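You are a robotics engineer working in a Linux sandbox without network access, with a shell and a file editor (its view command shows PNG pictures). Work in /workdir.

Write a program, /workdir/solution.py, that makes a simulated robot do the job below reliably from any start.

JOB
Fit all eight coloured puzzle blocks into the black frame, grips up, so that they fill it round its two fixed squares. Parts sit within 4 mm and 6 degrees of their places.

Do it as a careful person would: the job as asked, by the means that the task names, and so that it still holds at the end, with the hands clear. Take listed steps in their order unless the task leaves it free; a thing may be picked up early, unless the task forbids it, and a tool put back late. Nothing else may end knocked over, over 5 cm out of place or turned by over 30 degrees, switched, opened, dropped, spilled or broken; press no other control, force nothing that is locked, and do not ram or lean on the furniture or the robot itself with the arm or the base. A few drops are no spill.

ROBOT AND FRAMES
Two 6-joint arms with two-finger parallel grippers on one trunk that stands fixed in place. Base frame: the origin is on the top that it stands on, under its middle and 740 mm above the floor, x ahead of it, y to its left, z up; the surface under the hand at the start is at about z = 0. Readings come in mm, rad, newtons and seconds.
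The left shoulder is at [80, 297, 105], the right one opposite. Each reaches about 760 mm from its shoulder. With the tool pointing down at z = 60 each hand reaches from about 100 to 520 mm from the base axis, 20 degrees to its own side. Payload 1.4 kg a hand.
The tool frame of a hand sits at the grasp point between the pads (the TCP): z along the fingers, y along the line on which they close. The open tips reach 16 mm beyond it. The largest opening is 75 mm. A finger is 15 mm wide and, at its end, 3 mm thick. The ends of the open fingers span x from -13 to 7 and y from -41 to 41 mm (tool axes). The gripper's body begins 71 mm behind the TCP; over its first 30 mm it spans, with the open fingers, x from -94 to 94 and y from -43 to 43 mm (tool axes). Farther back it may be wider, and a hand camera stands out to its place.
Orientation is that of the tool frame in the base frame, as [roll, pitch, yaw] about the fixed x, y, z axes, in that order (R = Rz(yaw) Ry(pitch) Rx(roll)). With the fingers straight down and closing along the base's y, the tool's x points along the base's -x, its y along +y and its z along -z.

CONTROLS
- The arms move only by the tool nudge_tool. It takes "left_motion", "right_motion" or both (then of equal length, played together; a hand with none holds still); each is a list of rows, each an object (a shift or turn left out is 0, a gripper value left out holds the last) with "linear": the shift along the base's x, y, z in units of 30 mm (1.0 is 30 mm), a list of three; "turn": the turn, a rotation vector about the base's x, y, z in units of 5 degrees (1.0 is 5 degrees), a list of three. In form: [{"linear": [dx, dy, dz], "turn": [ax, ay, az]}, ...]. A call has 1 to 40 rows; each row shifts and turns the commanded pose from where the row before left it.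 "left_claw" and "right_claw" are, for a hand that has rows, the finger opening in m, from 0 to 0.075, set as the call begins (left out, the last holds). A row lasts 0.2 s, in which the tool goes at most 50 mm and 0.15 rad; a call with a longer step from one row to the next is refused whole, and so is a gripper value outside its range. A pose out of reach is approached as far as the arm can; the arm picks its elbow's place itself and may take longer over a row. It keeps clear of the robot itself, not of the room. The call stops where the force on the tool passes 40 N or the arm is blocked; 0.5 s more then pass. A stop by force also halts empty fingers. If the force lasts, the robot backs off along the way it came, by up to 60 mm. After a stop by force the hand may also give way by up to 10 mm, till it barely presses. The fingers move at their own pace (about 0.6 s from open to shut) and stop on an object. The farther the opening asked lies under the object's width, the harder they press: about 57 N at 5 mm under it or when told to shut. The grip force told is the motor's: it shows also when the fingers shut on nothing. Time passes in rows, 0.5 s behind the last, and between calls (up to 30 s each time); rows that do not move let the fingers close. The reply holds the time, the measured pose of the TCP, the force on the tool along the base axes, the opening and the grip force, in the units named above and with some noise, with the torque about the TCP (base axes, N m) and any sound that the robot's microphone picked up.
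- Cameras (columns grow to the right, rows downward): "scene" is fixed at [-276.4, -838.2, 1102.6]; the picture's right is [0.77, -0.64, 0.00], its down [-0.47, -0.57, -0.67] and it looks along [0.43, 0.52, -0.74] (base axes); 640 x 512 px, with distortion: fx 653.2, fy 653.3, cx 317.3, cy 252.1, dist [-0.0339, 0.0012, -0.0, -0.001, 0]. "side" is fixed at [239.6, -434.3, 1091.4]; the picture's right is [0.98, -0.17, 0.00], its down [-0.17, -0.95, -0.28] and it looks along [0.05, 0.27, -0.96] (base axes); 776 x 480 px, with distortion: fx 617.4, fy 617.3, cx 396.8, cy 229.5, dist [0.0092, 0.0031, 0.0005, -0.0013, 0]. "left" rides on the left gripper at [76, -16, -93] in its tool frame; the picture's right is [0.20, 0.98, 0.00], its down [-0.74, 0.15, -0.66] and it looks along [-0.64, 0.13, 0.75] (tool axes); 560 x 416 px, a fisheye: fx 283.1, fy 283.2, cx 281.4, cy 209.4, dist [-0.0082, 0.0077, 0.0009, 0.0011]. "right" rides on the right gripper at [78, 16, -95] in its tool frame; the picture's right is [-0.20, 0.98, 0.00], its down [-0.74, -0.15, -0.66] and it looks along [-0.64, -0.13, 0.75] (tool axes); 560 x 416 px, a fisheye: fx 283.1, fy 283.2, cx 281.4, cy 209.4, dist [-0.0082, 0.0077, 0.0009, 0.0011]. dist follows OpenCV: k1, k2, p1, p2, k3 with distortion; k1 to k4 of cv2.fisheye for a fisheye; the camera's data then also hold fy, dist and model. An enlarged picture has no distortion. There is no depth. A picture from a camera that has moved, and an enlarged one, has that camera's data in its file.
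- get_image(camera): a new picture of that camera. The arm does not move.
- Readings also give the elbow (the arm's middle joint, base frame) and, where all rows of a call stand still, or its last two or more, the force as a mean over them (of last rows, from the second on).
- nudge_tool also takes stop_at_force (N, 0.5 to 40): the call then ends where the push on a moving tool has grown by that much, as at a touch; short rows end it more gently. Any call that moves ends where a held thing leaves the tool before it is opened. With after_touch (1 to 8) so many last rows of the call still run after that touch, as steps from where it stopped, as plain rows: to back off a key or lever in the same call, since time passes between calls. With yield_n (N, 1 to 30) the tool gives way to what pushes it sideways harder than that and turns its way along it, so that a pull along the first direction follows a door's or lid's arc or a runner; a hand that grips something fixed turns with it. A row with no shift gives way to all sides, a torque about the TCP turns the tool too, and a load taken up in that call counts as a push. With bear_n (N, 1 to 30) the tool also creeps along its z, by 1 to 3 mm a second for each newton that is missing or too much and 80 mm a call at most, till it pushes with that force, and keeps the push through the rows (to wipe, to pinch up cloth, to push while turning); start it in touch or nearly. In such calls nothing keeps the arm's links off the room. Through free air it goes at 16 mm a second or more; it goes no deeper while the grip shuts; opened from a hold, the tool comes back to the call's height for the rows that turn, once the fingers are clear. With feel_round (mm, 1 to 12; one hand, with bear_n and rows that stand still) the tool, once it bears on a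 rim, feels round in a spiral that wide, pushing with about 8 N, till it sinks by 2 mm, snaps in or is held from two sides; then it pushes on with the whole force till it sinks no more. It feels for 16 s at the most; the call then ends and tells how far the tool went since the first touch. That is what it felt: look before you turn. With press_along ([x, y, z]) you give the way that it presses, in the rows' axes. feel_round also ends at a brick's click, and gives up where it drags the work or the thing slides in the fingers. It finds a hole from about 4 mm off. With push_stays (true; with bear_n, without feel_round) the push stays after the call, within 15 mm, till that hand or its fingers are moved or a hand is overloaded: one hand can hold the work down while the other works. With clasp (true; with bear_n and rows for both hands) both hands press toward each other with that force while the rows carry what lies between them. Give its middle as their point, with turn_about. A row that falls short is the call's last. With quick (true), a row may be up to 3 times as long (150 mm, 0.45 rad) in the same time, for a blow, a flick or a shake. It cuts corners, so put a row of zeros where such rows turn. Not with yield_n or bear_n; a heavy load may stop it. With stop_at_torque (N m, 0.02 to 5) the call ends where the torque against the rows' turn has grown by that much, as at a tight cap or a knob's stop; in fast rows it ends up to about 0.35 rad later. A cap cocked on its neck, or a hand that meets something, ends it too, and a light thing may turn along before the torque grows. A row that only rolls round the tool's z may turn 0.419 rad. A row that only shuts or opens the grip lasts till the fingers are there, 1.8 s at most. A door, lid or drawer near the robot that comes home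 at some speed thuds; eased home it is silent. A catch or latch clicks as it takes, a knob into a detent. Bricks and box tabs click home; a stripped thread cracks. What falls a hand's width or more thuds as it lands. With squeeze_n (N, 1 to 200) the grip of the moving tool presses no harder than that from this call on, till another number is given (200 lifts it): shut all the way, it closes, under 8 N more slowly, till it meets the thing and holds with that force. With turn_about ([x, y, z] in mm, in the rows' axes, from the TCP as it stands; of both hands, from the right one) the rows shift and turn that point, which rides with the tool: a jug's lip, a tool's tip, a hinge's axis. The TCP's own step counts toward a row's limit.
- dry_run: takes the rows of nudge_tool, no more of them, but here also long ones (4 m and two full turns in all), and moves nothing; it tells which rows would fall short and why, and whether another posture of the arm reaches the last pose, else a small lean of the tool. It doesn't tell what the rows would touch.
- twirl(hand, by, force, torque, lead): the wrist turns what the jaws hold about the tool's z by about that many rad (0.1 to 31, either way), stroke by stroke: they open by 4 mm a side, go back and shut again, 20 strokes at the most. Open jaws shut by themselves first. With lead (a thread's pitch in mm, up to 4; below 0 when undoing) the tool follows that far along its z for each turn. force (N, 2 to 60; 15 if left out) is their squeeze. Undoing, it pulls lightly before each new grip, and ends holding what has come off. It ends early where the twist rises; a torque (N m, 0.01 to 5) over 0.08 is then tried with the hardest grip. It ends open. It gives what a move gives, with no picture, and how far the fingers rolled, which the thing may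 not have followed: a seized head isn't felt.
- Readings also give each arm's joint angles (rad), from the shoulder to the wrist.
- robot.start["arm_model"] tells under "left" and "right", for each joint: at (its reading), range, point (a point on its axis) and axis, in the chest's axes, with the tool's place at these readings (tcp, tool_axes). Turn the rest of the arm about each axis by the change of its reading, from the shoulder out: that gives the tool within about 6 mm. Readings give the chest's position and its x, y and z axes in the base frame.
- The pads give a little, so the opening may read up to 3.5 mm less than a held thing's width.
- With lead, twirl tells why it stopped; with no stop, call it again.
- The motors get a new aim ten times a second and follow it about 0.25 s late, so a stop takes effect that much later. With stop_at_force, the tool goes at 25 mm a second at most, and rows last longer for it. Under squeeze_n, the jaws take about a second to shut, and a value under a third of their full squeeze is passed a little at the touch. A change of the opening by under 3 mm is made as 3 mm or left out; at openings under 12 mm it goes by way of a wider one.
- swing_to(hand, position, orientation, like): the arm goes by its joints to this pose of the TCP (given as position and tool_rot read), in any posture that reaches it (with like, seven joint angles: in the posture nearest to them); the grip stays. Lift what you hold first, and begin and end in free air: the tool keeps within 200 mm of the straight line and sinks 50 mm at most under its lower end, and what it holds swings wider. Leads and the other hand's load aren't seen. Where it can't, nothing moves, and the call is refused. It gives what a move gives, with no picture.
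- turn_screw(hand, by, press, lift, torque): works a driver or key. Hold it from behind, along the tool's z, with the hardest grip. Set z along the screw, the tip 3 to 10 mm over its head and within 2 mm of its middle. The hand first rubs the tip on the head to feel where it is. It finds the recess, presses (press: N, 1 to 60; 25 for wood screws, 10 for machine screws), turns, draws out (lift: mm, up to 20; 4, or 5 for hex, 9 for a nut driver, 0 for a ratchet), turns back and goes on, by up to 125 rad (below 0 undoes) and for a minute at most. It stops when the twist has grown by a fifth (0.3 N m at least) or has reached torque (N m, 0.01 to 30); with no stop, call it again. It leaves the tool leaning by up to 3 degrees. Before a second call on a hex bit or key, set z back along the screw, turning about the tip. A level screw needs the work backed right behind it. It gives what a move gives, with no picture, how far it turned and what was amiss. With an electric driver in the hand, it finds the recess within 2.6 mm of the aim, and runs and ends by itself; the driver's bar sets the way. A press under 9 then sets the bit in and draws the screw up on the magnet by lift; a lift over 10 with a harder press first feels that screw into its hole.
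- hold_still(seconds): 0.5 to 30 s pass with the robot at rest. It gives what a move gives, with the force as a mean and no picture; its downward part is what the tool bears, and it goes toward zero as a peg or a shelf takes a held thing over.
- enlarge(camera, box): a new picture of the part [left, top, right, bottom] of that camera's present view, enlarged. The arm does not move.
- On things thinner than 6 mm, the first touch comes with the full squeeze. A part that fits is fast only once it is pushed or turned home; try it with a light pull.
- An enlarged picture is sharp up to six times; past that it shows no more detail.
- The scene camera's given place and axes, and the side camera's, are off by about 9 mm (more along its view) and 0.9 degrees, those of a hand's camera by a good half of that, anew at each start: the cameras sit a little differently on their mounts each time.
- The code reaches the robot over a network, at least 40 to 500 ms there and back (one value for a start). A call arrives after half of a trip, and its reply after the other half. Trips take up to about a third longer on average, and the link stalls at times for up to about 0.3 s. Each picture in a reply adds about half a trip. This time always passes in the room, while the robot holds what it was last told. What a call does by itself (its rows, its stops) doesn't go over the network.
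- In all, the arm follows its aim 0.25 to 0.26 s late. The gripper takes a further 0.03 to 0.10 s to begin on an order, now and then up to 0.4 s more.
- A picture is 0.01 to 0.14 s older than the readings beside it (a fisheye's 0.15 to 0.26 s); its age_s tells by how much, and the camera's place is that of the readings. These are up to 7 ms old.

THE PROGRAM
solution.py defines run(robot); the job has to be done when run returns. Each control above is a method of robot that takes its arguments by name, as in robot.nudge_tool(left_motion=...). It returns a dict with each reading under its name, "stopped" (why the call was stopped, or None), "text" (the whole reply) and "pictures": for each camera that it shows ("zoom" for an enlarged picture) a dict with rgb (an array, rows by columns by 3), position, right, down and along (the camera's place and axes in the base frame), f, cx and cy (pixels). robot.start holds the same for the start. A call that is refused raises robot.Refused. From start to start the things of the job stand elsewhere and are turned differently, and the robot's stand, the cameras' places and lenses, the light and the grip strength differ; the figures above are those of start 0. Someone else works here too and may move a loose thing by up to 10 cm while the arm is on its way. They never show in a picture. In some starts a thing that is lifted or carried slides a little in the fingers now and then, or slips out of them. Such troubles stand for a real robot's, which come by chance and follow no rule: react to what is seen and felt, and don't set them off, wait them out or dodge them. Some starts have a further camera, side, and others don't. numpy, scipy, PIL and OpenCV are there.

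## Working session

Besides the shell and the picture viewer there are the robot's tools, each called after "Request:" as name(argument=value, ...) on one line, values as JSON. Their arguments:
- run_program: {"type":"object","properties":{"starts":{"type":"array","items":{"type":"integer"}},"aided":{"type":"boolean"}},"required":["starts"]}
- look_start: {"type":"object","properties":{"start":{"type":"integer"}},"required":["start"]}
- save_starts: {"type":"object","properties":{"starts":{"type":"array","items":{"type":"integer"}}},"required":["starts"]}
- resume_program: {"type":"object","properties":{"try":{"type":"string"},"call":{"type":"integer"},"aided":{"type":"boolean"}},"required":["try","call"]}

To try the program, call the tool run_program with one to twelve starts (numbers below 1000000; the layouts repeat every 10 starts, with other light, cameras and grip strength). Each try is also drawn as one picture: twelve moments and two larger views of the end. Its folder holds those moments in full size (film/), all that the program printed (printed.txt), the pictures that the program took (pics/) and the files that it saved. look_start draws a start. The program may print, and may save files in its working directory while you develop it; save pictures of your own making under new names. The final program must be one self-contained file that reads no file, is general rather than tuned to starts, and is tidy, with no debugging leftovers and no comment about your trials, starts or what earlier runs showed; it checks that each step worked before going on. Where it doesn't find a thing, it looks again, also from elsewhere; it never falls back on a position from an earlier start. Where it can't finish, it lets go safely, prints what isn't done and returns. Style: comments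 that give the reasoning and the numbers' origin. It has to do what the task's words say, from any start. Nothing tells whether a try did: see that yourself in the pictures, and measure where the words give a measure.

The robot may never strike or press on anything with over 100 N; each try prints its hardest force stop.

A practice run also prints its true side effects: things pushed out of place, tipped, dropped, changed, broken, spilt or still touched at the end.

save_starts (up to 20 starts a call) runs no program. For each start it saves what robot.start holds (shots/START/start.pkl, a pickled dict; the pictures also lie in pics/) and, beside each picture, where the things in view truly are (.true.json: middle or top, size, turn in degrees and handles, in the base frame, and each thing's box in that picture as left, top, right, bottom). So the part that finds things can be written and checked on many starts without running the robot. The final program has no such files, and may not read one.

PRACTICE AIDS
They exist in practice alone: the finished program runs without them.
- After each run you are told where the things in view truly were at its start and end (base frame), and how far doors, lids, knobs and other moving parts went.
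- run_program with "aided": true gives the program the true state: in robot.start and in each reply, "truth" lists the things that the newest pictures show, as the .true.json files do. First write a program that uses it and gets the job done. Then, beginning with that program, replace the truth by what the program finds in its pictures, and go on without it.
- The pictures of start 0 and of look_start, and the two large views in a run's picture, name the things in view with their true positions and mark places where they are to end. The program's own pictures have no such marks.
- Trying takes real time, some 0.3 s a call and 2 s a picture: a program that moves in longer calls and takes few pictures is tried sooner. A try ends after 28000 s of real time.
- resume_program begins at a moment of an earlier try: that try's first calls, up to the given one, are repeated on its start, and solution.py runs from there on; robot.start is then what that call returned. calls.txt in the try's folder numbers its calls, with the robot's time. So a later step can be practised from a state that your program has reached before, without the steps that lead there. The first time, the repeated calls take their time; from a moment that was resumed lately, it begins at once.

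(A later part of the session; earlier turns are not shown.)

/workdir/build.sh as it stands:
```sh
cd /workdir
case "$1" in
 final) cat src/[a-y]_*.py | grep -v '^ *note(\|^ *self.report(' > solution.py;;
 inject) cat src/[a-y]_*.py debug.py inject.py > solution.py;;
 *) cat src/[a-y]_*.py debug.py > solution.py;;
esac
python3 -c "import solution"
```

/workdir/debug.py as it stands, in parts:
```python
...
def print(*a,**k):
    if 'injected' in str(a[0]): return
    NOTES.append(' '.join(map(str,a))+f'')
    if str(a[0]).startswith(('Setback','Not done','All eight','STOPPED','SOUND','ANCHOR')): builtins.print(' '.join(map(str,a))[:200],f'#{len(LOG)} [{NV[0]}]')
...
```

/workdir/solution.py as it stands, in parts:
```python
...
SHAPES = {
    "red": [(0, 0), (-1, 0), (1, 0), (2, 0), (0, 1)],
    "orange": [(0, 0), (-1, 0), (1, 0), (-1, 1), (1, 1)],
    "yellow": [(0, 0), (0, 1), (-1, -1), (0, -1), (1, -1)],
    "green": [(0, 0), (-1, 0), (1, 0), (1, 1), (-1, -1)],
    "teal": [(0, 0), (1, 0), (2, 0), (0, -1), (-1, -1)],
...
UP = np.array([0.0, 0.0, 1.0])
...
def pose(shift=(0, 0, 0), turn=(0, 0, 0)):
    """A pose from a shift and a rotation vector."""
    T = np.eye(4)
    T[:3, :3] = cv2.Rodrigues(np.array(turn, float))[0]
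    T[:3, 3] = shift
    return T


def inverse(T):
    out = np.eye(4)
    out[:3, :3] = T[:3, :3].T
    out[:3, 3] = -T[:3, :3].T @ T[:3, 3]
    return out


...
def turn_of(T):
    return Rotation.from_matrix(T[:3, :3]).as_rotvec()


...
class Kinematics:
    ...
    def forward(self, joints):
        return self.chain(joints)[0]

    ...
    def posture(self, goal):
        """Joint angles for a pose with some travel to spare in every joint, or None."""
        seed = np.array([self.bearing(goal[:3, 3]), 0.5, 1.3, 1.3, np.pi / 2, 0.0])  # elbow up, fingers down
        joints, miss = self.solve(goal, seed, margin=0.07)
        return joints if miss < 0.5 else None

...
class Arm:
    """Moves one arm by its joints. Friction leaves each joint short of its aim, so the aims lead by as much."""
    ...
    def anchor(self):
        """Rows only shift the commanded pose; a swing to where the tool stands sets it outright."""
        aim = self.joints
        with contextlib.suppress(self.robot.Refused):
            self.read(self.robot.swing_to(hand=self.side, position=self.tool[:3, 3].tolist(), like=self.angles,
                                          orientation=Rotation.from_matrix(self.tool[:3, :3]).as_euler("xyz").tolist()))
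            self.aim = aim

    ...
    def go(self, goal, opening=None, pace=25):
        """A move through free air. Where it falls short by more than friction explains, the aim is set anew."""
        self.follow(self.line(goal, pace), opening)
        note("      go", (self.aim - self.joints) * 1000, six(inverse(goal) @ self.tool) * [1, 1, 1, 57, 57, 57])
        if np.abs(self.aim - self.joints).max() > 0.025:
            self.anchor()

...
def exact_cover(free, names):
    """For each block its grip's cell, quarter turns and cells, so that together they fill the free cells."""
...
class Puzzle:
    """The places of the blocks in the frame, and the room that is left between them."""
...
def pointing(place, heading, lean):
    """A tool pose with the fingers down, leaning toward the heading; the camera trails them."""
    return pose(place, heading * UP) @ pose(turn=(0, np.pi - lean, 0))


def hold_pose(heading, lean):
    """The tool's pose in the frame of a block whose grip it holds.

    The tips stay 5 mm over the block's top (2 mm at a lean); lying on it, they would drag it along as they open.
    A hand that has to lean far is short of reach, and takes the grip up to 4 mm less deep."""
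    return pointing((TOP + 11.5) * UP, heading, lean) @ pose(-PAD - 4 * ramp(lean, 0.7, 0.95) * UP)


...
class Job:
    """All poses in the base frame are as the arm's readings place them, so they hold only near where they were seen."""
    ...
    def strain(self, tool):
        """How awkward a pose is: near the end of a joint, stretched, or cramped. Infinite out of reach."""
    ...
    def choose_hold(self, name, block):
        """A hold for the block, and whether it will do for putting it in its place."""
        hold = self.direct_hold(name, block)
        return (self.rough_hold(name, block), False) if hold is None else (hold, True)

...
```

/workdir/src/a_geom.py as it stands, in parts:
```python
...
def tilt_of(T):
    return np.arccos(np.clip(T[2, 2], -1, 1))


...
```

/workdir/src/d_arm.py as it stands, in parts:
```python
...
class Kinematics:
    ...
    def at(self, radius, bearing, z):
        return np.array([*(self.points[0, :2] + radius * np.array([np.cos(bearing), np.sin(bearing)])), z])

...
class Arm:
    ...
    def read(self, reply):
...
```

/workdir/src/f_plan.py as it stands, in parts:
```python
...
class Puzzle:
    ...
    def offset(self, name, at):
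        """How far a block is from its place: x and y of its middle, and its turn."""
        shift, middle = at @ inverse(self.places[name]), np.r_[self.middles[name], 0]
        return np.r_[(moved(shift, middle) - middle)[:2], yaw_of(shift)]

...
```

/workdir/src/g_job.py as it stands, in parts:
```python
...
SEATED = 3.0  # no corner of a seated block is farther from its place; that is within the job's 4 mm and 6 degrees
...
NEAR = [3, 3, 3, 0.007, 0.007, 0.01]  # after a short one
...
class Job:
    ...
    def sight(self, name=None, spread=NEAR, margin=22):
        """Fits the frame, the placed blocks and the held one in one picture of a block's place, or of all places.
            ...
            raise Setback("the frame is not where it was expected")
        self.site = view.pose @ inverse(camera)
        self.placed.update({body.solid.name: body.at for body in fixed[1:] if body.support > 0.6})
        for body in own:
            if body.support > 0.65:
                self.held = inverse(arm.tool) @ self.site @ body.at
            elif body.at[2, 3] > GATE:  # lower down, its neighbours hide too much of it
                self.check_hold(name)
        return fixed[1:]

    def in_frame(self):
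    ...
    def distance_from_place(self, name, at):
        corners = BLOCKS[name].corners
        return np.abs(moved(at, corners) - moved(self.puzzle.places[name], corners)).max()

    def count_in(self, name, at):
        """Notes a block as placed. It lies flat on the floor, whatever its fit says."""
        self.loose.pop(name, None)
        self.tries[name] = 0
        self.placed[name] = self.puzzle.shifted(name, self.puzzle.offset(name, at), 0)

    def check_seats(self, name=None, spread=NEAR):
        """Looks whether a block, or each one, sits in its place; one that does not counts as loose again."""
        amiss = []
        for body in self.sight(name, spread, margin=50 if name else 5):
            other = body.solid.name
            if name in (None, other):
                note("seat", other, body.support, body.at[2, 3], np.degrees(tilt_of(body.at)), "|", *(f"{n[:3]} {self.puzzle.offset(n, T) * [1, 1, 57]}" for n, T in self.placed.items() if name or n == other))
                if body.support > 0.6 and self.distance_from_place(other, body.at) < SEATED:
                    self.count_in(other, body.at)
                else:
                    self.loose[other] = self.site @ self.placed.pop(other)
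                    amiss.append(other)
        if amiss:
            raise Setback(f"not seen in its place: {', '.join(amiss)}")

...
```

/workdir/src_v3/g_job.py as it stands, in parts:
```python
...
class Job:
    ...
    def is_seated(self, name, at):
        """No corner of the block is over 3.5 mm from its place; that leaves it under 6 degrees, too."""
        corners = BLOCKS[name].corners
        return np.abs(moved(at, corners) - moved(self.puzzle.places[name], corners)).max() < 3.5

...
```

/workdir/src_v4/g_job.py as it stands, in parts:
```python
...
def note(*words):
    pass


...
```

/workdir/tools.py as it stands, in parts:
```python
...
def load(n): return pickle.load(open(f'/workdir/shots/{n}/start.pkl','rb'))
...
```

Request:
run_program(starts=[103], aided=true)

```text
start 103: the program ran to its end; ended at 799 s after 413 calls; force stops 0; side effects: none; picture: runs/024_start103/film.png
truly, at the start (base frame, mm): puzzle block middle [361.0, 164.0, 20.0], turned -172.0 degrees; puzzle block middle [401.0, -45.0, 22.0], turned 95.0 degrees; puzzle block middle [258.0, -390.0, 22.0], turned 167.0 degrees; puzzle block middle [290.0, 140.0, 22.0], turned 101.0 degrees; puzzle block middle [291.0, -51.0, 22.0], turned 171.0 degrees; puzzle block middle [291.0, -489.0, 22.0], turned -120.0 degrees; puzzle block middle [156.0, -177.0, 22.0], turned -22.0 degrees; puzzle block middle [405.0, -493.0, 22.0], turned 69.0 degrees; puzzle frame middle [300.0, -185.0, 16.0], turned -90.0 degrees; puzzle board middle [300.0, -185.0, 7.0], turned -90.0 degrees; orange t-shirt middle [566.0, 181.0, 35.0], its own corners (two of the hem, then the upper outer ends) [[491.0, 191.0, 2.0], [569.0, 202.0, 2.0], [582.0, 77.0, 1.0], [510.0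, 264.0, 1.0]], the middle of its top edge [653.0, 121.0, 2.0], 17% lying open; green t-shirt middle [567.0, -554.0, 38.0], its own corners (two of the hem, then the upper outer ends) [[589.0, -611.0, 2.0], [553.0, -556.0, 1.0], [585.0, -456.0, 1.0], [620.0, -536.0, 1.0]], the middle of its top edge [572.0, -526.0, 64.0], 16% lying open
truly, at the end (base frame, mm): puzzle block middle [321.0, -134.0, 27.0], turned -90.0 degrees; puzzle block middle [331.0, -164.0, 27.0], turned -90.0 degrees; puzzle block middle [341.0, -204.0, 27.0], turned -90.0 degrees; puzzle block middle [331.0, -235.0, 27.0], turned -90.0 degrees; puzzle block middle [291.0, -144.0, 27.0], turned -90.0 degrees; puzzle block middle [281.0, -194.0, 27.0], turned -90.0 degrees; puzzle block middle [271.0, -224.0, 27.0], turned -89.0 degrees; puzzle block middle [261.0, -174.0, 27.0], turned -90.0 degrees; puzzle frame middle [301.0, -185.0, 16.0], turned -90.0 degrees; puzzle board middle [300.0, -185.0, 7.0], turned -90.0 degrees; orange t-shirt middle [566.0, 181.0, 35.0], its own corners (two of the hem, then the upper outer ends) [[491.0, 191.0, 2.0], [569.0, 202.0, 2.0], [582.0, 77.0, 1.0], [510.0, 264.0, 1.0]], the middle of its top edge [653.0, 121.0, 2.0], 17% lying open
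Setback with the green block: it is no longer where it was #235 [64]
Setback: not seen in its place: purple #401 [107]
All eight blocks are in the frame. #413 [113]
```

```bash
cd /workdir; grep -n "\[107\]" -A40 runs/024_start103/notes.txt | cut -c1-200; python3 - <<'E'
import glob,re,numpy as np,collections
# support of each block in the final look, all recent runs
S=collections.defaultdict(list); Z=collections.defaultdict(list)
for f in sorted(glob.glob('/workdir/runs/0[12][7124]_*/notes.txt')):
    L=[l for l in open(f) if l.startswith('seat')]
    if len(L)<16: continue
    for l in L[-8:]:
        w=l.split(); S[w[1]].append(float(w[2])); Z[w[1]].append((float(w[3]),float(w[4])))
for n in S: print(n,np.sort(S[n])[:6],'z',np.sort(np.abs(np.array(Z[n])[:,0]))[-3:],'tilt',np.sort(np.array(Z[n])[:,1])[-3:],len(S[n]))
E
cat ds.py | head -40
```

```text
492:   [107] sight fra 0.87/323 pur 0.58/50 blu 0.92/53 whi 0.91/46 yel 0.92/63 tea 0.81/57 gre 0.83/72 ora 0.89/57 red 0.96/56
493-seat purple 0.58 0.01 0.03 | pur [ 0.33 -0.47  0.38] #401
494-seat blue 0.92 0.26 0.15 | blu [ 0.21 -0.65  0.18] #401
495-seat white 0.91 -0.25 0.13 | whi [ 0.39 -0.2  -0.11] #401
496-seat yellow 0.92 -0.35 0.01 | yel [ 0.95 -0.83  0.46] #401
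497-seat teal 0.81 0.37 0.15 | tea [ 0.65 -0.13  0.04] #401
498-seat green 0.83 -0.04 0.04 | gre [ 0.65 -0.85 -0.06] #401
499-seat orange 0.89 0.00 0.00 | ora [-0.17 -0.77 -0.07] #401
500-seat red 0.96 -0.15 0.03 | red [ 0.95 -0.93 -0.01] #401
501-Setback: not seen in its place: purple
502-      go [ 0.76 -0.53  0.6  -0.49  0.92 -1.24] [ 0.    0.    0.   -0.06 -0.    0.11] #403
503-      go [-3.24 -2.59 -2.59 -1.83  1.6  -0.78] [ 0.89  1.18  1.1  -0.09  0.4  -0.14] #405
504-   [108] inspect 0.62 fra 0.66/238
505-   [109] close fra 0.70/547
506-      go [-3.42 -3.94 -0.16 -2.9  -0.41  0.94] [ 0.56  0.65  0.7   0.02  0.4  -0.25] #408
507-   [110] inspect 0.83 pur 0.83/114
508-   [111] close pur 0.77/177
509-   [112] sight fra 1.00/382 blu 0.93/44 whi 0.86/84 yel 0.88/96 tea 0.75/135 gre 0.96/25 ora 0.77/70 red 0.96/78
510-      go [ 3.43  3.08 -7.91  3.67  2.28  2.71] [ 0.59 -1.    1.   -0.09  0.11  0.04] #412
511-   [113] sight fra 0.98/348 blu 0.92/53 whi 0.90/68 yel 0.91/53 tea 0.81/54 gre 0.86/56 ora 0.85/88 red 0.83/65 pur 0.76/74
512-seat blue 0.92 0.13 0.17 | blu [ 0.59 -0.65 -0.07] #413
513-seat white 0.90 -0.53 0.13 | whi [ 0.55 -0.39  0.2 ] #413
514-seat yellow 0.91 0.18 0.16 | yel [ 0.61 -0.55 -0.3 ] #413
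515-seat teal 0.81 -0.62 0.27 | tea [ 0.62 -0.77 -0.36] #413
516-seat green 0.86 -0.00 0.00 | gre [ 0.68 -0.74 -0.08] #413
517-seat orange 0.85 0.44 0.14 | ora [-0.27 -0.6  -0.09] #413
518-seat red 0.83 -0.13 0.18 | red [ 0.71 -0.89  0.01] #413
519-seat purple 0.76 -0.85 0.09 | pur [-0.13 -0.55  0.7 ] #413
520-All eight blocks are in the frame.
purple [0.72 0.72 0.74 0.76 0.76 0.77] z [0.63 0.85 1.03] tilt [0.25 0.29 0.29] 33
orange [0.85 0.85 0.85 0.93 0.93 0.93] z [0.44 0.51 0.54] tilt [0.2  0.2  0.24] 33
blue [0.8  0.89 0.9  0.91 0.92 0.93] z [0.58 0.91 0.93] tilt [0.19 0.2  0.37] 33
red [0.75 0.75 0.77 0.81 0.81 0.83] z [0.55 0.59 0.81] tilt [0.21 0.27 0.41] 33
white [0.82 0.83 0.85 0.85 0.86 0.87] z [0.6  0.61 0.66] tilt [0.16 0.17 0.18] 33
green [0.82 0.86 0.86 0.88 0.89 0.89] z [0.7  1.7  2.18] tilt [0.22 0.22 0.26] 33
yellow [0.81 0.82 0.84 0.85 0.85 0.85] z [0.66 0.68 0.72] tilt [0.16 0.19 0.22] 33
teal [0.71 0.74 0.76 0.8  0.81 0.81] z [1.07 1.09 1.51] tilt [0.25 0.27 0.28] 33
from dev import *
import re
def ovf(f):
    tag,d,B,cam=pickle.load(open(f,'rb'))
    v=View.__new__(View); v.__dict__.update(d); v.maps={}; v.rgb=cv2.imdecode(d['rgb'],-1).astype(np.float32); v.masked=cv2.imdecode(d['masked'],-1)
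    return tag,v,B,cam
_fx={}
def solid_of(f,n):
    if n!='frame': return BLOCKS[n]
    d=f.split('/ov/')[0]
    if d not in _fx:
        m=re.findall(r'squares (\[.*?\])',open(d+('/notes.txt' if os.path.exists(d+'/notes.txt') else '/printed.txt')).read()); _fx[d]=frame_solid(eval(m[-1]) if m else [])
    return _fx[d]
def files(pat='runs/01[346]_start*'): return sorted(glob.glob(pat+'/ov/*.pkl'))
def short(f): return f[5:].replace('_start','/').replace('/ov/',':')[:-4]
```

```bash
cd /workdir; python3 -c "
import cv2
im=cv2.imread('runs/024_start103/ov/107.jpg'); print(im.shape); cv2.imwrite('tmp_a.png',cv2.resize(im,None,fx=2.2,fy=2.2,interpolation=cv2.INTER_CUBIC))"
```

```text
(560, 560, 3)
```

View /workdir/tmp_a.png

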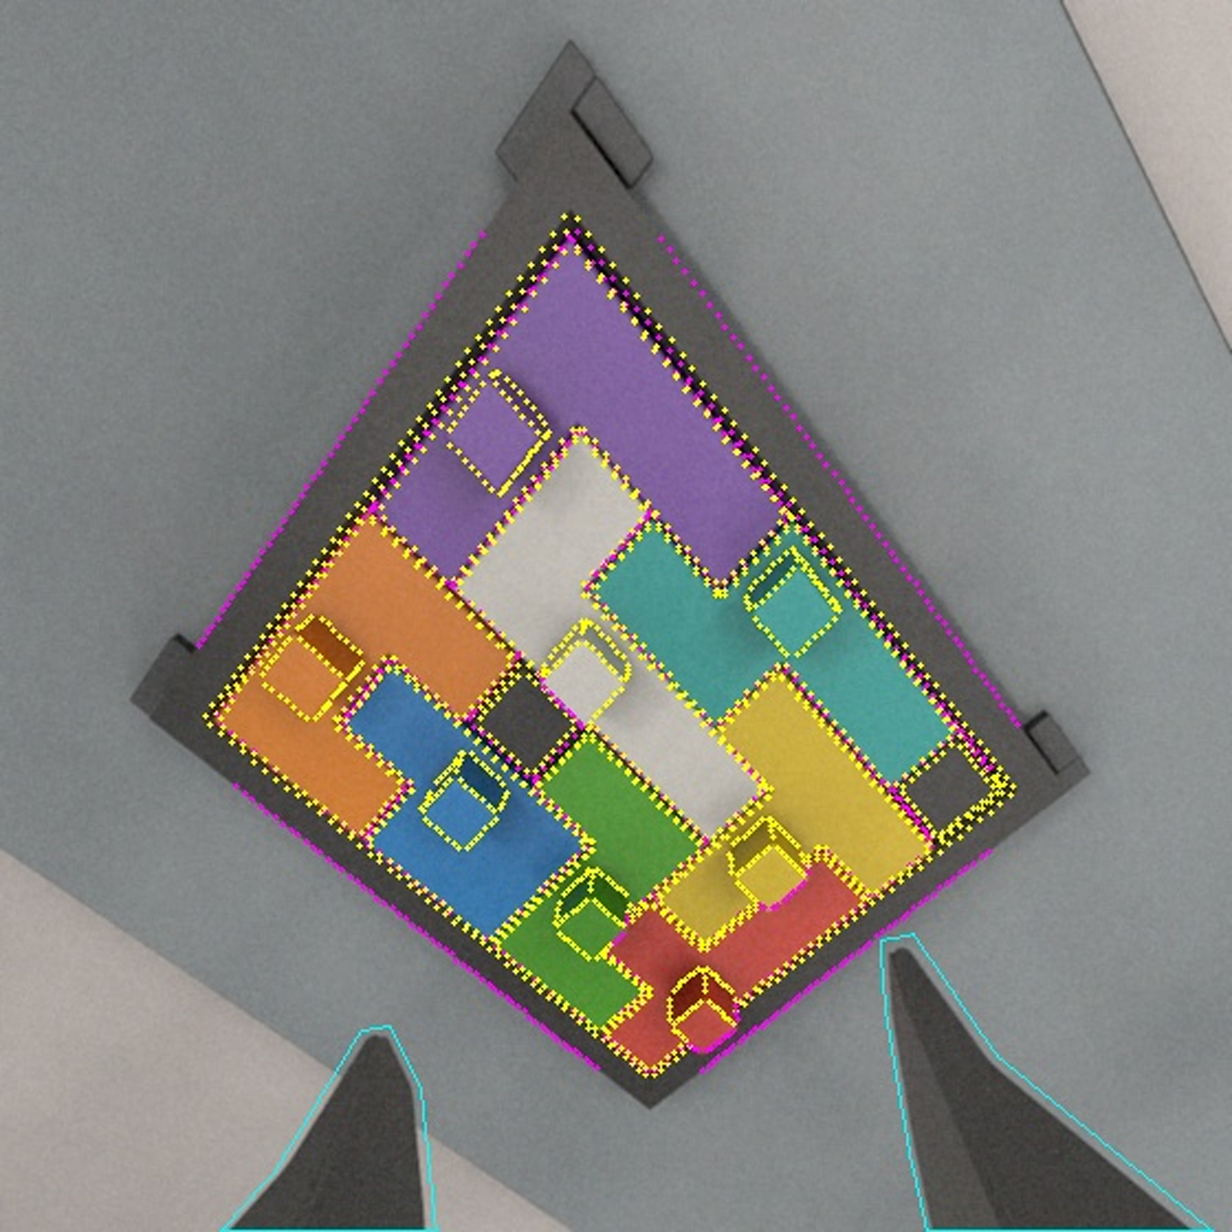

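```bash
cd /workdir; python3 - <<'E'
p='src/g_job.py'; s=open(p).read()
a=s[s.index('    def check_seats('):s.index('        if amiss:')]
b='''    def is_seated(self, body):
        return body.support > 0.6 and self.distance_from_place(body.solid.name, body.at) < SEATED

    def check_seats(self, name=None, spread=NEAR):
        """Looks whether a block, or each one, sits in its place; one that does not counts as loose again."""
        bodies, amiss = self.sight(name, spread, margin=50 if name else 5), []
        for other in [name] if name else bodies:
            body = bodies[other]
            if not self.is_seated(body):
                note("doubt", other, body.support, body.at[2, 3], np.degrees(tilt_of(body.at)))
                body = self.sight(other)[other]  # in a closer picture, more of its edges stand apart
            note("seat", other, body.support, body.at[2, 3], np.degrees(tilt_of(body.at)), "|", *(f"{n[:3]} {self.puzzle.offset(n, T) * [1, 1, 57]}" for n, T in self.placed.items() if name or n == other))
            if self.is_seated(body):
                self.count_in(other, body.at)
            else:
                self.loose[other] = self.site @ self.placed.pop(other)
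                amiss.append(other)
'''
s=s.replace(a,b)
a='        return fixed[1:]\n'; assert s.count(a)==1
s=s.replace(a,'        return {body.solid.name: body for body in fixed[1:]}\n')
open(p,'w').write(s)
E
sh build.sh; grep -n "do not get to its grip\|does not get over" runs/02[12]_*/notes.txt | cut -c1-140
```

```text
runs/021_start48/notes.txt:313:Setback with the red block: the fingers do not get to its grip
runs/022_start55/notes.txt:29:Setback with the orange block: the fingers do not get to its grip
runs/022_start68/notes.txt:285:Setback with the red block: the fingers do not get to its grip
```

Request:
run_program(starts=[103,105,106,108], aided=true)

```text
start 103: the program ran to its end; ended at 815 s after 422 calls; force stops 0; side effects: none; picture: runs/025_start103/film.png
truly, at the start (base frame, mm): puzzle block middle [361.0, 164.0, 20.0], turned -172.0 degrees; puzzle block middle [401.0, -45.0, 22.0], turned 95.0 degrees; puzzle block middle [258.0, -390.0, 22.0], turned 167.0 degrees; puzzle block middle [290.0, 140.0, 22.0], turned 101.0 degrees; puzzle block middle [291.0, -51.0, 22.0], turned 171.0 degrees; puzzle block middle [291.0, -489.0, 22.0], turned -120.0 degrees; puzzle block middle [156.0, -177.0, 22.0], turned -22.0 degrees; puzzle block middle [405.0, -493.0, 22.0], turned 69.0 degrees; puzzle frame middle [300.0, -185.0, 16.0], turned -90.0 degrees; puzzle board middle [300.0, -185.0, 7.0], turned -90.0 degrees; orange t-shirt middle [566.0, 181.0, 35.0], its own corners (two of the hem, then the upper outer ends) [[491.0, 191.0, 2.0], [569.0, 202.0, 2.0], [582.0, 77.0, 1.0], [510.0, 264.0, 1.0]], the middle of its top edge [653.0, 121.0, 2.0], 17% lying open; green t-shirt middle [567.0, -554.0,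 38.0], its own corners (two of the hem, then the upper outer ends) [[589.0, -611.0, 2.0], [553.0, -556.0, 1.0], [585.0, -456.0, 1.0], [620.0, -536.0, 1.0]], the middle of its top edge [572.0, -526.0, 64.0], 16% lying open
truly, at the end (base frame, mm): puzzle block middle [321.0, -134.0, 27.0], turned -90.0 degrees; puzzle block middle [331.0, -164.0, 27.0], turned -90.0 degrees; puzzle block middle [341.0, -204.0, 27.0], turned -90.0 degrees; puzzle block middle [331.0, -235.0, 27.0], turned -90.0 degrees; puzzle block middle [291.0, -144.0, 27.0], turned -90.0 degrees; puzzle block middle [281.0, -194.0, 27.0], turned -89.0 degrees; puzzle block middle [272.0, -224.0, 27.0], turned -90.0 degrees; puzzle block middle [261.0, -174.0, 27.0], turned -89.0 degrees; puzzle frame middle [301.0, -185.0, 16.0], turned -90.0 degrees; puzzle board middle [300.0, -185.0, 7.0], turned -90.0 degrees; orange t-shirt middle [566.0, 181.0, 35.0], its own corners (two of the hem, then the upper outer ends) [[491.0, 191.0, 2.0], [569.0, 202.0, 2.0], [582.0, 77.0, 1.0], [510.0, 264.0, 1.0]], the middle of its top edge [653.0, 121.0, 2.0], 17% lying open
All eight blocks are in the frame. #422 [104]

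start 105: the program ran to its end; ended at 1038 s after 527 calls; force stops 0; side effects: none; picture: runs/025_start105/film.png
truly, at the start (base frame, mm): puzzle block middle [193.0, -18.0, 22.0], turned 66.0 degrees; puzzle block middle [484.0, -158.0, 22.0], turned -9.0 degrees; puzzle block middle [537.0, -400.0, 22.0], turned -137.0 degrees; puzzle block middle [72.0, -140.0, 21.0], turned -94.0 degrees; puzzle block middle [563.0, -236.0, 22.0], turned -65.0 degrees; puzzle block middle [557.0, -488.0, 22.0], turned -1.0 degrees; puzzle block middle [208.0, -247.0, 22.0], turned -69.0 degrees; puzzle block middle [626.0, -320.0, 22.0], turned 109.0 degrees; orange t-shirt middle [307.0, 210.0, 35.0], its own corners (two of the hem, then the upper outer ends) [[247.0, 164.0, 2.0], [295.0, 227.0, 2.0], [392.0, 148.0, 1.0], [209.0, 229.0, 1.0]], the middle of its top edge [412.0, 229.0, 2.0], 17% lying open; puzzle frame middle [378.0, -237.0, 16.0], turned -45.0 degrees; puzzle board middle [378.0, -237.0, 7.0], turned -45.0 degrees
truly, at the end (base frame, mm): puzzle block middle [357.0, -187.0, 27.0], turned -45.0 degrees; puzzle block middle [386.0, -201.0, 27.0], turned 135.0 degrees; puzzle block middle [421.0, -223.0, 27.0], turned -45.0 degrees; puzzle block middle [435.0, -251.0, 27.0], turned -45.0 degrees; puzzle block middle [343.0, -215.0, 27.0], turned -45.0 degrees; puzzle block middle [371.0, -258.0, 27.0], turned -45.0 degrees; puzzle block middle [386.0, -287.0, 27.0], turned -45.0 degrees; puzzle block middle [344.0, -258.0, 27.0], turned -45.0 degrees; puzzle frame middle [378.0, -237.0, 16.0], turned -45.0 degrees; puzzle board middle [378.0, -237.0, 7.0], turned -45.0 degrees; orange t-shirt middle [307.0, 210.0,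 35.0], its own corners (two of the hem, then the upper outer ends) [[247.0, 164.0, 2.0], [295.0, 227.0, 2.0], [392.0, 148.0, 1.0], [209.0, 229.0, 1.0]], the middle of its top edge [412.0, 229.0, 2.0], 17% lying open
Setback with the orange block: the hand does not get over its grip #29 [10]
Setback with the orange block: the fingers do not get to its grip #53 [16]
All eight blocks are in the frame. #527 [126]

start 106: the program ran to its end; ended at 1022 s after 491 calls; force stops 0; side effects: none; picture: runs/025_start106/film.png
truly, at the start (base frame, mm): puzzle block middle [157.0, 27.0, 21.0], turned -26.0 degrees; puzzle block middle [385.0, -23.0, 22.0], turned 158.0 degrees; puzzle block middle [508.0, -384.0, 22.0], turned 22.0 degrees; puzzle block middle [122.0, -88.0, 22.0], turned 120.0 degrees; puzzle block middle [582.0, -170.0, 22.0], turned -5.0 degrees; puzzle block middle [562.0, -435.0, 22.0], turned 45.0 degrees; puzzle block middle [303.0, 25.0, 22.0], turned -108.0 degrees; puzzle block middle [666.0, -311.0, 22.0], turned -79.0 degrees; orange t-shirt middle [341.0, 247.0, 34.0], its own corners (two of the hem, then the upper outer ends) [[283.0, 199.0, 2.0], [330.0, 263.0, 2.0], [427.0, 183.0, 1.0], [244.0, 264.0, 1.0]], the middle of its top edge [449.0, 267.0, 2.0], 18% lying open; puzzle frame middle [414.0, -202.0, 16.0], turned -45.0 degrees; puzzle board middle [414.0, -202.0, 7.0], turned -45.0 degrees
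truly, at the end (base frame, mm): puzzle block middle [393.0, -151.0, 27.0], turned -45.0 degrees; puzzle block middle [421.0, -165.0, 27.0], turned -45.0 degrees; puzzle block middle [457.0, -187.0, 27.0], turned -45.0 degrees; puzzle block middle [471.0, -215.0, 27.0], turned -45.0 degrees; puzzle block middle [379.0, -179.0, 27.0], turned -45.0 degrees; puzzle block middle [407.0, -221.0, 27.0], turned -45.0 degrees; puzzle block middle [420.0, -251.0, 27.0], turned -45.0 degrees; puzzle block middle [378.0, -221.0, 27.0], turned -45.0 degrees; puzzle frame middle [414.0, -201.0, 16.0], turned -45.0 degrees; orange t-shirt middle [341.0, 247.0, 34.0], its own corners (two of the hem, then the upper outer ends) [[283.0, 199.0, 2.0], [330.0, 263.0, 2.0], [427.0, 183.0, 1.0], [244.0, 264.0, 1.0]], the middle of its top edge [449.0, 267.0, 2.0], 18% lying open; puzzle board middle [414.0, -202.0, 7.0], turned -45.0 degrees
All eight blocks are in the frame. #491 [108]

start 108: the program ran to its end; ended at 874 s after 437 calls; force stops 0; side effects: none; picture: runs/025_start108/film.png
truly, at the start (base frame, mm): puzzle block middle [156.0, 32.0, 22.0], turned -57.0 degrees; puzzle block middle [344.0, -22.0, 22.0], turned -122.0 degrees; puzzle block middle [255.0, -315.0, 22.0], turned 69.0 degrees; puzzle block middle [125.0, -73.0, 22.0], turned -149.0 degrees; puzzle block middle [474.0, -136.0, 22.0], turned 10.0 degrees; puzzle block middle [549.0, -417.0, 22.0], turned 81.0 degrees; puzzle block middle [197.0, -180.0, 22.0], turned 100.0 degrees; puzzle block middle [355.0, -400.0, 22.0], turned 136.0 degrees; puzzle frame middle [378.0, -237.0, 16.0], turned -45.0 degrees; puzzle board middle [378.0, -237.0, 7.0], turned -45.0 degrees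; orange t-shirt middle [307.0, 210.0, 35.0], its own corners (two of the hem, then the upper outer ends) [[247.0, 164.0, 2.0], [295.0, 227.0, 2.0], [392.0, 148.0, 1.0], [209.0, 229.0, 1.0]], the middle of its top edge [412.0, 229.0, 2.0], 17% lying open; green t-shirt middle [828.0, -309.0, 38.0], its own corners (two of the hem, then the upper outer ends) [[884.0, -333.0, 2.0], [820.0, -321.0, 1.0], [771.0, -227.0, 1.0], [852.0, -259.0, 1.0]], the middle of its top edge [812.0, -285.0, 64.0], 16% lying open
truly, at the end (base frame, mm): puzzle block middle [358.0, -186.0, 27.0], turned -44.0 degrees; puzzle block middle [386.0, -200.0, 27.0], turned -45.0 degrees; puzzle block middle [422.0, -222.0, 27.0], turned -45.0 degrees; puzzle block middle [436.0, -251.0, 27.0], turned -45.0 degrees; puzzle block middle [345.0, -215.0, 27.0], turned -45.0 degrees; puzzle block middle [373.0, -258.0, 27.0], turned -45.0 degrees; puzzle block middle [387.0, -286.0, 27.0], turned -45.0 degrees; puzzle block middle [345.0, -257.0, 27.0], turned -45.0 degrees; puzzle frame middle [379.0, -236.0, 16.0], turned -45.0 degrees; puzzle board middle [378.0, -237.0, 7.0], turned -45.0 degrees; orange t-shirt middle [307.0, 210.0, 35.0], its own corners (two of the hem, then the upper outer ends) [[247.0, 164.0, 2.0], [295.0, 227.0, 2.0], [392.0, 148.0, 1.0], [209.0, 229.0, 1.0]], the middle of its top edge [412.0, 229.0, 2.0], 17% lying open
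All eight blocks are in the frame. #437 [101]
```

```bash
cd /workdir; grep -h doubt runs/025_*/notes.txt; sed -n 1,100p runs/025_start105/notes.txt | cut -c1-200
```

```text
      go [ 0.07  1.2  -7.63  1.96  0.45 -1.99] [ 0.59  1.18  1.52 -0.23  0.11  0.11] #1
      go [ 6.48 -2.4  -4.83 -1.33  9.06  2.79] [ 1.57 -0.66  1.65 -0.45  0.49  0.21] #5
   [1] inspect 0.99 fra 1.00/233
   [2] close fra 0.99/401
squares [(2, 2), (6, 5)] [0.12 0.45 1.   1.  ] #8
      go [-1.32 -2.48 -2.46  0.94  0.6  -2.68] [ 0.18  0.43  0.9  -0.03  0.23  0.08] #9
   [3] inspect 0.94 ora 0.94/116
   [4] close ora 0.97/130
BLOCK orange [  81.5  -158.33    9.53    0.13   -0.12   -0.06] True 0.00 [ 1.24 -0.66  2.59  1.05  1.65  1.29] #11
      go [ -3.93 -58.59  55.99 -14.94  11.77 145.62] [-1.16  3.08 -7.33  0.68  1.   -8.59] #12
   [5] close ora 0.92/189
take 35 [ 3.36  0.9  10.28  0.24  1.38  8.85] #14
      go [ 1.05  6.6  -0.37 -3.84 -0.61 -0.61] [-0.14 -0.71 -0.63 -0.12 -0.07  0.11] #15
   [6] close ora 0.91/208
take 35 [0.67 1.04 1.56 0.09 0.06 0.27] #16
      go [  2.51   9.15  42.58 -55.18  -0.74   3.38] [ -1.55  -0.27 -11.42   0.22  -0.01  -0.07] #18
   [7] close ora 0.93/191
take 7 [ 1.9   0.58 11.78  0.28  0.06  0.03] #20
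      go [  2.47   4.08  35.14 -49.61   1.6    0.39] [-0.66 -1.14 -9.18  0.57  0.21  0.06] #21
   [8] close ora 0.93/187
take 7 [0.81 1.25 9.17 0.6  0.15 0.01] #23
      go [  4.65   5.87  34.11 -48.61   1.28   3.65] [-1.03 -1.25 -9.06  0.49  0.15  0.01] #24
   [9] close ora 0.90/187
take 7 [0.8  1.3  9.13 0.59 0.16 0.01] #26
      go [  1.85   2.74  34.9  -48.42   0.39  -0.02] [-0.79 -1.04 -8.92  0.6   0.15  0.05] #27
   [10] close ora 0.93/187
take 7 [0.78 1.39 9.07 0.57 0.16 0.01] #29
Setback with the orange block: the hand does not get over its grip
      go [-1.41 -0.58 -8.52 -1.02  2.38  5.11] [ 1.34 -2.44  1.97  0.51  0.28 -0.42] #31
      go [-0.24 -1.09 -6.03 -1.41 -0.   -2.47] [ 1.9   0.18  1.49 -0.    0.49  0.13] #33
   [11] inspect 0.96 fra 1.00/195
   [12] close fra 0.99/365
      go [ 1.54  2.59 -1.47  0.73  8.62 16.45] [ 0.24  0.48  0.   -0.49 -0.11 -0.85] #36
   [13] inspect 0.97 ora 0.97/128
   [14] close ora 0.97/138
BLOCK orange [  81.72 -157.92    8.95    0.13   -0.13   -0.06] True 18.00 [ 1.72 -0.62  2.59  1.14  2.03  1.79] #38
      go [ 74.98 -39.39  50.97   8.34  52.14 229.78] [-3.    2.13 -5.83  1.03  2.66 -8.74] #39
   [15] close ora 0.91/180
take 35 [2.92 0.12 8.56 0.65 3.42 8.33] #41
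      go [  9.95   0.96  30.25 -22.09  16.81  41.82] [-1.25  1.41 -7.03 -0.02  0.96 -1.65] #43
   [16] close ora 0.82/193
take 7 [1.28 0.3  7.16 0.02 1.25 1.65] #45
      inch [  0.   123.61   0.   -31.48  11.14  31.04] [ 4.4   7.5  12.8  15.15  9.6  11.6 ] #45
      inch [  0.    93.62   0.   -27.33   8.21  20.23] [ 4.4   4.69 12.8  18.95  9.72  8.05] #46
      inch [  0.    65.91   0.   -15.89   8.91  18.19] [ 4.4   4.87 12.8  16.05 10.64  8.47] #47
      inch [ 0.   40.17  0.   -9.38  9.   13.47] [ 4.4   7.88 12.8  16.22 16.21 13.53] #48
      inch [ 0.   10.52  0.   -2.25  0.    0.  ] [ 4.4   5.79 12.8  15.42 15.34 11.  ] #49
      inch [ 0.    0.    0.   11.66  2.37  0.  ] [ 4.4   8.6  12.8   9.47 15.34 11.  ] #50
      inch [ 0.    0.    0.   12.35 -4.2   0.  ] [ 4.4   8.6  12.8  26.02 11.67 11.  ] #51
      inch [ 0.    0.    0.   12.05 -2.5   4.05] [ 4.4   8.6  12.8  30.93 16.41 11.  ] #52
at grip [ 0.21  5.82  0.45  3.3  -0.37 -1.99] #53
Setback with the orange block: the fingers do not get to its grip
      go [ 7.27  3.08 -7.28 37.61  0.19 12.92] [ 0.9   6.49  1.45 -1.48  0.29  0.49] #55
      go [-0.37 -0.02 -3.62 -2.9  -1.72 -0.72] [ 1.63 -0.14  0.63  0.09  0.37  0.02] #58
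   [17] inspect 0.95 fra 1.00/195
   [18] close fra 0.99/370
      go [ 6.05 -6.87  1.06  2.7   8.55 12.63] [-1.18 -0.05  0.8  -0.49  0.17 -0.37] #61
   [19] inspect 1.00 ora 1.00/98
   [20] close ora 0.94/161
BLOCK orange [  78.27 -151.18    9.31    0.16   -0.14   -0.13] True 0.00 [ 1.31 -0.68  2.6   1.04  1.68  1.43] #63
      go [ 16.27 -60.56  59.05 -14.13  18.14 198.1 ] [ -2.41   1.99  -7.61   0.75   1.08 -10.47] #64
   [21] close ora 0.95/201
take 35 [ 4.97  0.13 10.73  0.37  1.09 10.18] #66
      go [ 3.25  3.42  1.88 -0.99  3.1   1.19] [-0.11  0.49 -0.93 -0.24  0.12  0.14] #67
   [22] close ora 0.92/208
take 35 [0.08 0.48 0.95 0.02 0.31 0.2 ] #68
      go [-3.24 -0.52 -0.17 -2.23 -1.63 -7.98] [ 0.28 -0.34  0.09  0.15 -0.04  0.25] #70
   [23] close ora 0.92/183
take 7 [0.09 1.83 0.3  0.26 0.03 0.27] #71
      inch [  0.    61.88   0.   -26.5   -0.    -5.24] [ 4.4   7.55 12.8  13.49  9.6  11.6 ] #71
      inch [  0.    36.29   0.   -19.8   -0.    -0.  ] [ 4.4  10.55 12.8  19.04  9.6   7.62] #72
      inch [ 0.   0.   0.  -4.4  0.  -0. ] [ 4.4   4.72 12.8  19.05  9.6   7.62] #73
      inch [ 0.    0.    0.    2.33  0.   -0.  ] [ 4.4   4.72 12.8  16.65  9.6   7.62] #74
      inch [0.   0.   0.   2.29 2.03 0.  ] [ 4.4   4.72 12.8  19.14  9.6   7.62] #75
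      inch [0.   0.   0.   2.5  3.17 0.  ] [ 4.4   4.72 12.8  21.99 12.16  7.62] #76
      inch [ 0.   -0.    0.    2.73  3.03  0.  ] [ 4.4   4.72 12.8  25.31 15.7   7.62] #77
      inch [ 0.   -0.    0.    0.    4.15  0.  ] [ 4.4   4.72 12.8  26.56 21.78  7.62] #78
      inch [ 0.  -0.   0.   0.  -3.4 -0. ] [ 4.4   4.72 12.8  26.56 20.51  7.62] #79
      inch [ 0.   -0.    0.    0.   12.11  0.  ] [ 4.4   4.72 12.8  26.56  7.67  7.62] #80
      inch [ 0.   -0.    0.    0.   12.16  0.  ] [ 4.4   4.72 12.8  26.56 22.68  7.62] #81
      inch [ 0.  -0.   0.   0.   2.6  0. ] [ 4.4   4.72 12.8  26.56 24.    7.62] #82
at grip [ 0.07  0.08  0.63  2.45  0.02 -0.42] #83
gripped 12.00 #84
      go [  6.18 -13.63  -3.47  16.08   0.87   7.92] [-0.74  2.26  2.72  0.1   0.01 -0.11] #85
   [24] close ora 0.93/153
held [-0.59 -0.76  0.24 -1.05  0.38  0.54] #86
      go [ -8.57 -17.6   22.15 -24.8    8.75 -13.1 ] [-2.26  4.83  0.86 -1.1   0.62  0.23] #87
   [25] sight fra 0.95/321 ora 0.93/107
      go [-4.05  4.33 -4.85  7.73  1.07 -0.75] [-1.74  0.93 -0.27  0.18 -0.38 -0.18] #90
   [26] sight fra 0.99/250 ora 0.90/142
      go [-2.88  1.81 -4.13  2.27  2.05  0.71] [-0.54  1.37  0.34 -0.09 -0.07 -0.2 ] #92
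   [27] sight fra 0.95/189 ora 0.92/142
gate [ 0.   13.6   0.    0.65  4.59  4.04] orange [-0.06 -1.35  0.2 ] z 13.41 tilt 1.81 target [-0.13 -0.09 -0.15] 0.61 #93
      inch [0.   0.   0.   0.   4.59 4.04] [ 4.4  17.82 12.8  12.13  9.6  11.6 ] #93
      inch [0.  0.  0.  0.  4.7 0. ] [ 4.4  17.82 12.8  12.13 12.45 11.57] #94
      inch [0. 0. 0. 0. 0. 0.] [ 4.4  17.82 12.8  12.13 13.07 11.57] #95
   [28] sight fra 0.95/190 ora 0.91/137
gate [ 0.   13.6   0.    1.    2.01  0.25] orange [-0.97 -0.69 -0.06] z 13.55 tilt 2.06 target [-0.13 -0.09 -0.15] 0.61 #96
      inch [ 0.   16.31  0.    0.   -2.01 -0.  ] [ 4.4  17.83 12.8  12.18  9.6  11.6 ] #96
      inch [ 0.   15.53  0.    0.   -0.   -0.  ] [ 4.4  29.49 12.8  12.18 10.16 11.6 ] #97
```

```bash
cd /workdir; cat > t30.py <<'E'
import pickle,sys
import solution as S
from solution import np,pose,UP,Job,Puzzle,exact_cover,SHAPES,itertools,tilt_of,Setback,six,inverse
S.note=lambda *a:None
class R:
    Refused=RuntimeError
    start=pickle.load(open('shots/3/start.pkl','rb'))
j=Job(R); fixed=[(2,2),(6,5)]
j.puzzle=Puzzle(fixed,exact_cover(set(itertools.product(range(7),range(6)))-set(fixed),list(SHAPES)))
j.site=pose([300,-185,13],np.pi/2*UP)
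m=j.model
sys.stdout.write(str((m.low.round(2),m.high.round(2),m.points.round()))+'\n')
for r in (100,110,120,130,140,150,160,680,700,720):
    out=[]
    for yaw in range(0,90,10):
        b=pose(m.at(r,0,8),np.radians(yaw)*UP)
        try:
            h,d=j.choose_hold('orange',b); t=b@h
            lean=np.degrees(np.pi-tilt_of(h))*np.sign(-h[2,0])
            out.append('%s%3.0f/%4.0f/%.2f'%('D' if d else 'r',lean,np.degrees(m.posture(t)[5]),j.strain(t)))
        except Setback: out.append('   none      ')
    sys.stdout.write(f'{r} '+' '.join(out)+'\n')
E
python3 t30.py
```

```text
(array([-2.58, -1.54,  0.45, -1.54,  0.03, -2.06]), array([3.02, 2.06, 3.05, 1.54, 3.11, 2.06]), array([[  60., -300.,   64.],
       [  80., -300.,  105.],
       [ 195., -298.,  343.],
       [ 447., -296.,  361.],
       [ 485., -296.,  286.],
       [ 445., -296.,  251.]]))
100 D  0/  67/0.00 D  0/  59/0.00 D  0/  51/0.00 D  0/  43/0.07 D  0/  36/0.37 r -8/  88/0.00 r  0/  95/0.05 D  0/ -51/0.46 D  0/ -59/0.16
110 D  0/  69/0.00 D  0/  60/0.00 D  0/  52/0.00 D  0/  44/0.00 D  0/  37/0.21 r -8/  93/0.01 D 18/ -65/0.50 D  0/ -52/0.30 D  0/ -60/0.00
120 D  0/  70/0.00 D  0/  62/0.00 D  0/  53/0.00 D  0/  45/0.00 D  0/  37/0.04 D  0/  30/0.37 D  0/ -45/0.46 D  0/ -53/0.13 D  0/ -62/0.00
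130 D  0/  72/0.00 D  0/  63/0.00 D  0/  54/0.00 D  0/  46/0.00 D  0/  38/0.00 D  0/  30/0.19 D  0/ -46/0.28 D  0/ -54/0.00 D  0/ -63/0.00
140 D  0/  73/0.00 D  0/  64/0.00 D  0/  55/0.00 D  0/  47/0.00 D  0/  39/0.00 D  0/  31/0.00 D  0/ -47/0.09 D  0/ -55/0.00 D  0/ -64/0.00
150 D  0/  74/0.00 D  0/  65/0.00 D  0/  56/0.00 D  0/  48/0.00 D  0/  40/0.00 D  0/  31/0.00 D  0/ -48/0.00 D  0/ -56/0.00 D  0/ -65/0.00
160 D  0/  75/0.00 D  0/  66/0.00 D  0/  57/0.00 D  0/  48/0.00 D  0/  40/0.00 D  0/  32/0.00 D  0/  24/0.00 D  0/ -57/0.00 D  0/ -66/0.00
680 r 50/   0/0.37 r 50/  -8/0.43 r 50/  -6/0.41 r 50/  -5/0.39 r 50/  -4/0.38 r 50/   4/0.38 r 50/   5/0.39 r 50/   6/0.41 r 50/   8/0.43
700    none          none          none          none          none          none          none          none          none      
720    none          none          none          none          none          none          none          none          none      
```

```bash
cd /workdir; cat > probe.py <<'E'

def run(robot):
    arm=Arm(robot,'right'); m=arm.model; out=[]
    def rows(poses):
        P=[m.forward(arm.aim),*poses]
        return [{"linear":((b[:3,3]-a[:3,3])/30).tolist(),"turn":(np.degrees(turn_of(b@inverse(a)))/5).tolist()} for a,b in zip(P,P[1:])]
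    for bearing in (80,0):
        b=np.radians(bearing)
        arm.go(pointing(m.at(220,b,120),b,0)); arm.anchor()
        for head in (-90,-60,-30,0,30,60,90):
            for lean in (0,-15,15):
                for r in (150,135,120,105):
                    T=pose(m.at(r,b,8))@hold_pose(b+np.radians(head),np.radians(lean))
                    q=m.posture(T)
                    rep=robot.dry_run(right_motion=rows([pose(60*UP)@T,pose(30*UP)@T,pose(10*UP)@T,T]))
                    out.append((bearing,head,lean,r,T,q,{k:v for k,v in rep.items() if k!='pictures'}))
    pickle.dump(out,open('probe.pkl','wb'))
E
cat src/[a-y]_*.py debug.py probe.py > solution.py
```

```text
(no output)
```

Request:
run_program(starts=[5], aided=true)

```text
start 5: the program ran to its end; ended at 43 s after 172 calls; force stops 0; side effects: none; picture: runs/026_start5/film.png
truly, at the start (base frame, mm): puzzle block middle [193.0, -18.0, 22.0], turned 66.0 degrees; puzzle block middle [484.0, -158.0, 22.0], turned -9.0 degrees; puzzle block middle [537.0, -400.0, 22.0], turned -137.0 degrees; puzzle block middle [72.0, -140.0, 21.0], turned -94.0 degrees; puzzle block middle [563.0, -236.0, 22.0], turned -65.0 degrees; puzzle block middle [557.0, -488.0, 22.0], turned -1.0 degrees; puzzle block middle [208.0, -247.0, 22.0], turned -69.0 degrees; puzzle block middle [626.0, -320.0, 22.0], turned 109.0 degrees; orange t-shirt middle [307.0, 210.0, 35.0], its own corners (two of the hem, then the upper outer ends) [[247.0, 164.0, 2.0], [295.0, 227.0, 2.0], [392.0, 148.0, 1.0], [209.0, 229.0, 1.0]], the middle of its top edge [412.0, 229.0, 2.0], 17% lying open; puzzle frame middle [378.0, -237.0, 16.0], turned -45.0 degrees; puzzle board middle [378.0, -237.0, 7.0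], turned -45.0 degrees
truly, at the end (base frame, mm): puzzle block middle [193.0, -18.0, 22.0], turned 66.0 degrees; puzzle block middle [484.0, -158.0, 22.0], turned -9.0 degrees; puzzle block middle [537.0, -400.0, 22.0], turned -137.0 degrees; puzzle block middle [72.0, -140.0, 21.0], turned -94.0 degrees; puzzle block middle [563.0, -236.0, 22.0], turned -65.0 degrees; puzzle block middle [557.0, -488.0, 22.0], turned -1.0 degrees; puzzle block middle [208.0, -247.0, 22.0], turned -69.0 degrees; puzzle block middle [626.0, -320.0, 22.0], turned 109.0 degrees; orange t-shirt middle [307.0, 210.0, 35.0], its own corners (two of the hem, then the upper outer ends) [[247.0, 164.0, 2.0], [295.0, 227.0, 2.0], [392.0, 148.0, 1.0], [209.0, 229.0, 1.0]], the middle of its top edge [412.0, 229.0, 2.0], 17% lying open; puzzle frame middle [378.0, -237.0, 16.0], turned -45.0 degrees; puzzle board middle [378.0, -237.0, 7.0], turned -45.0 degrees
```

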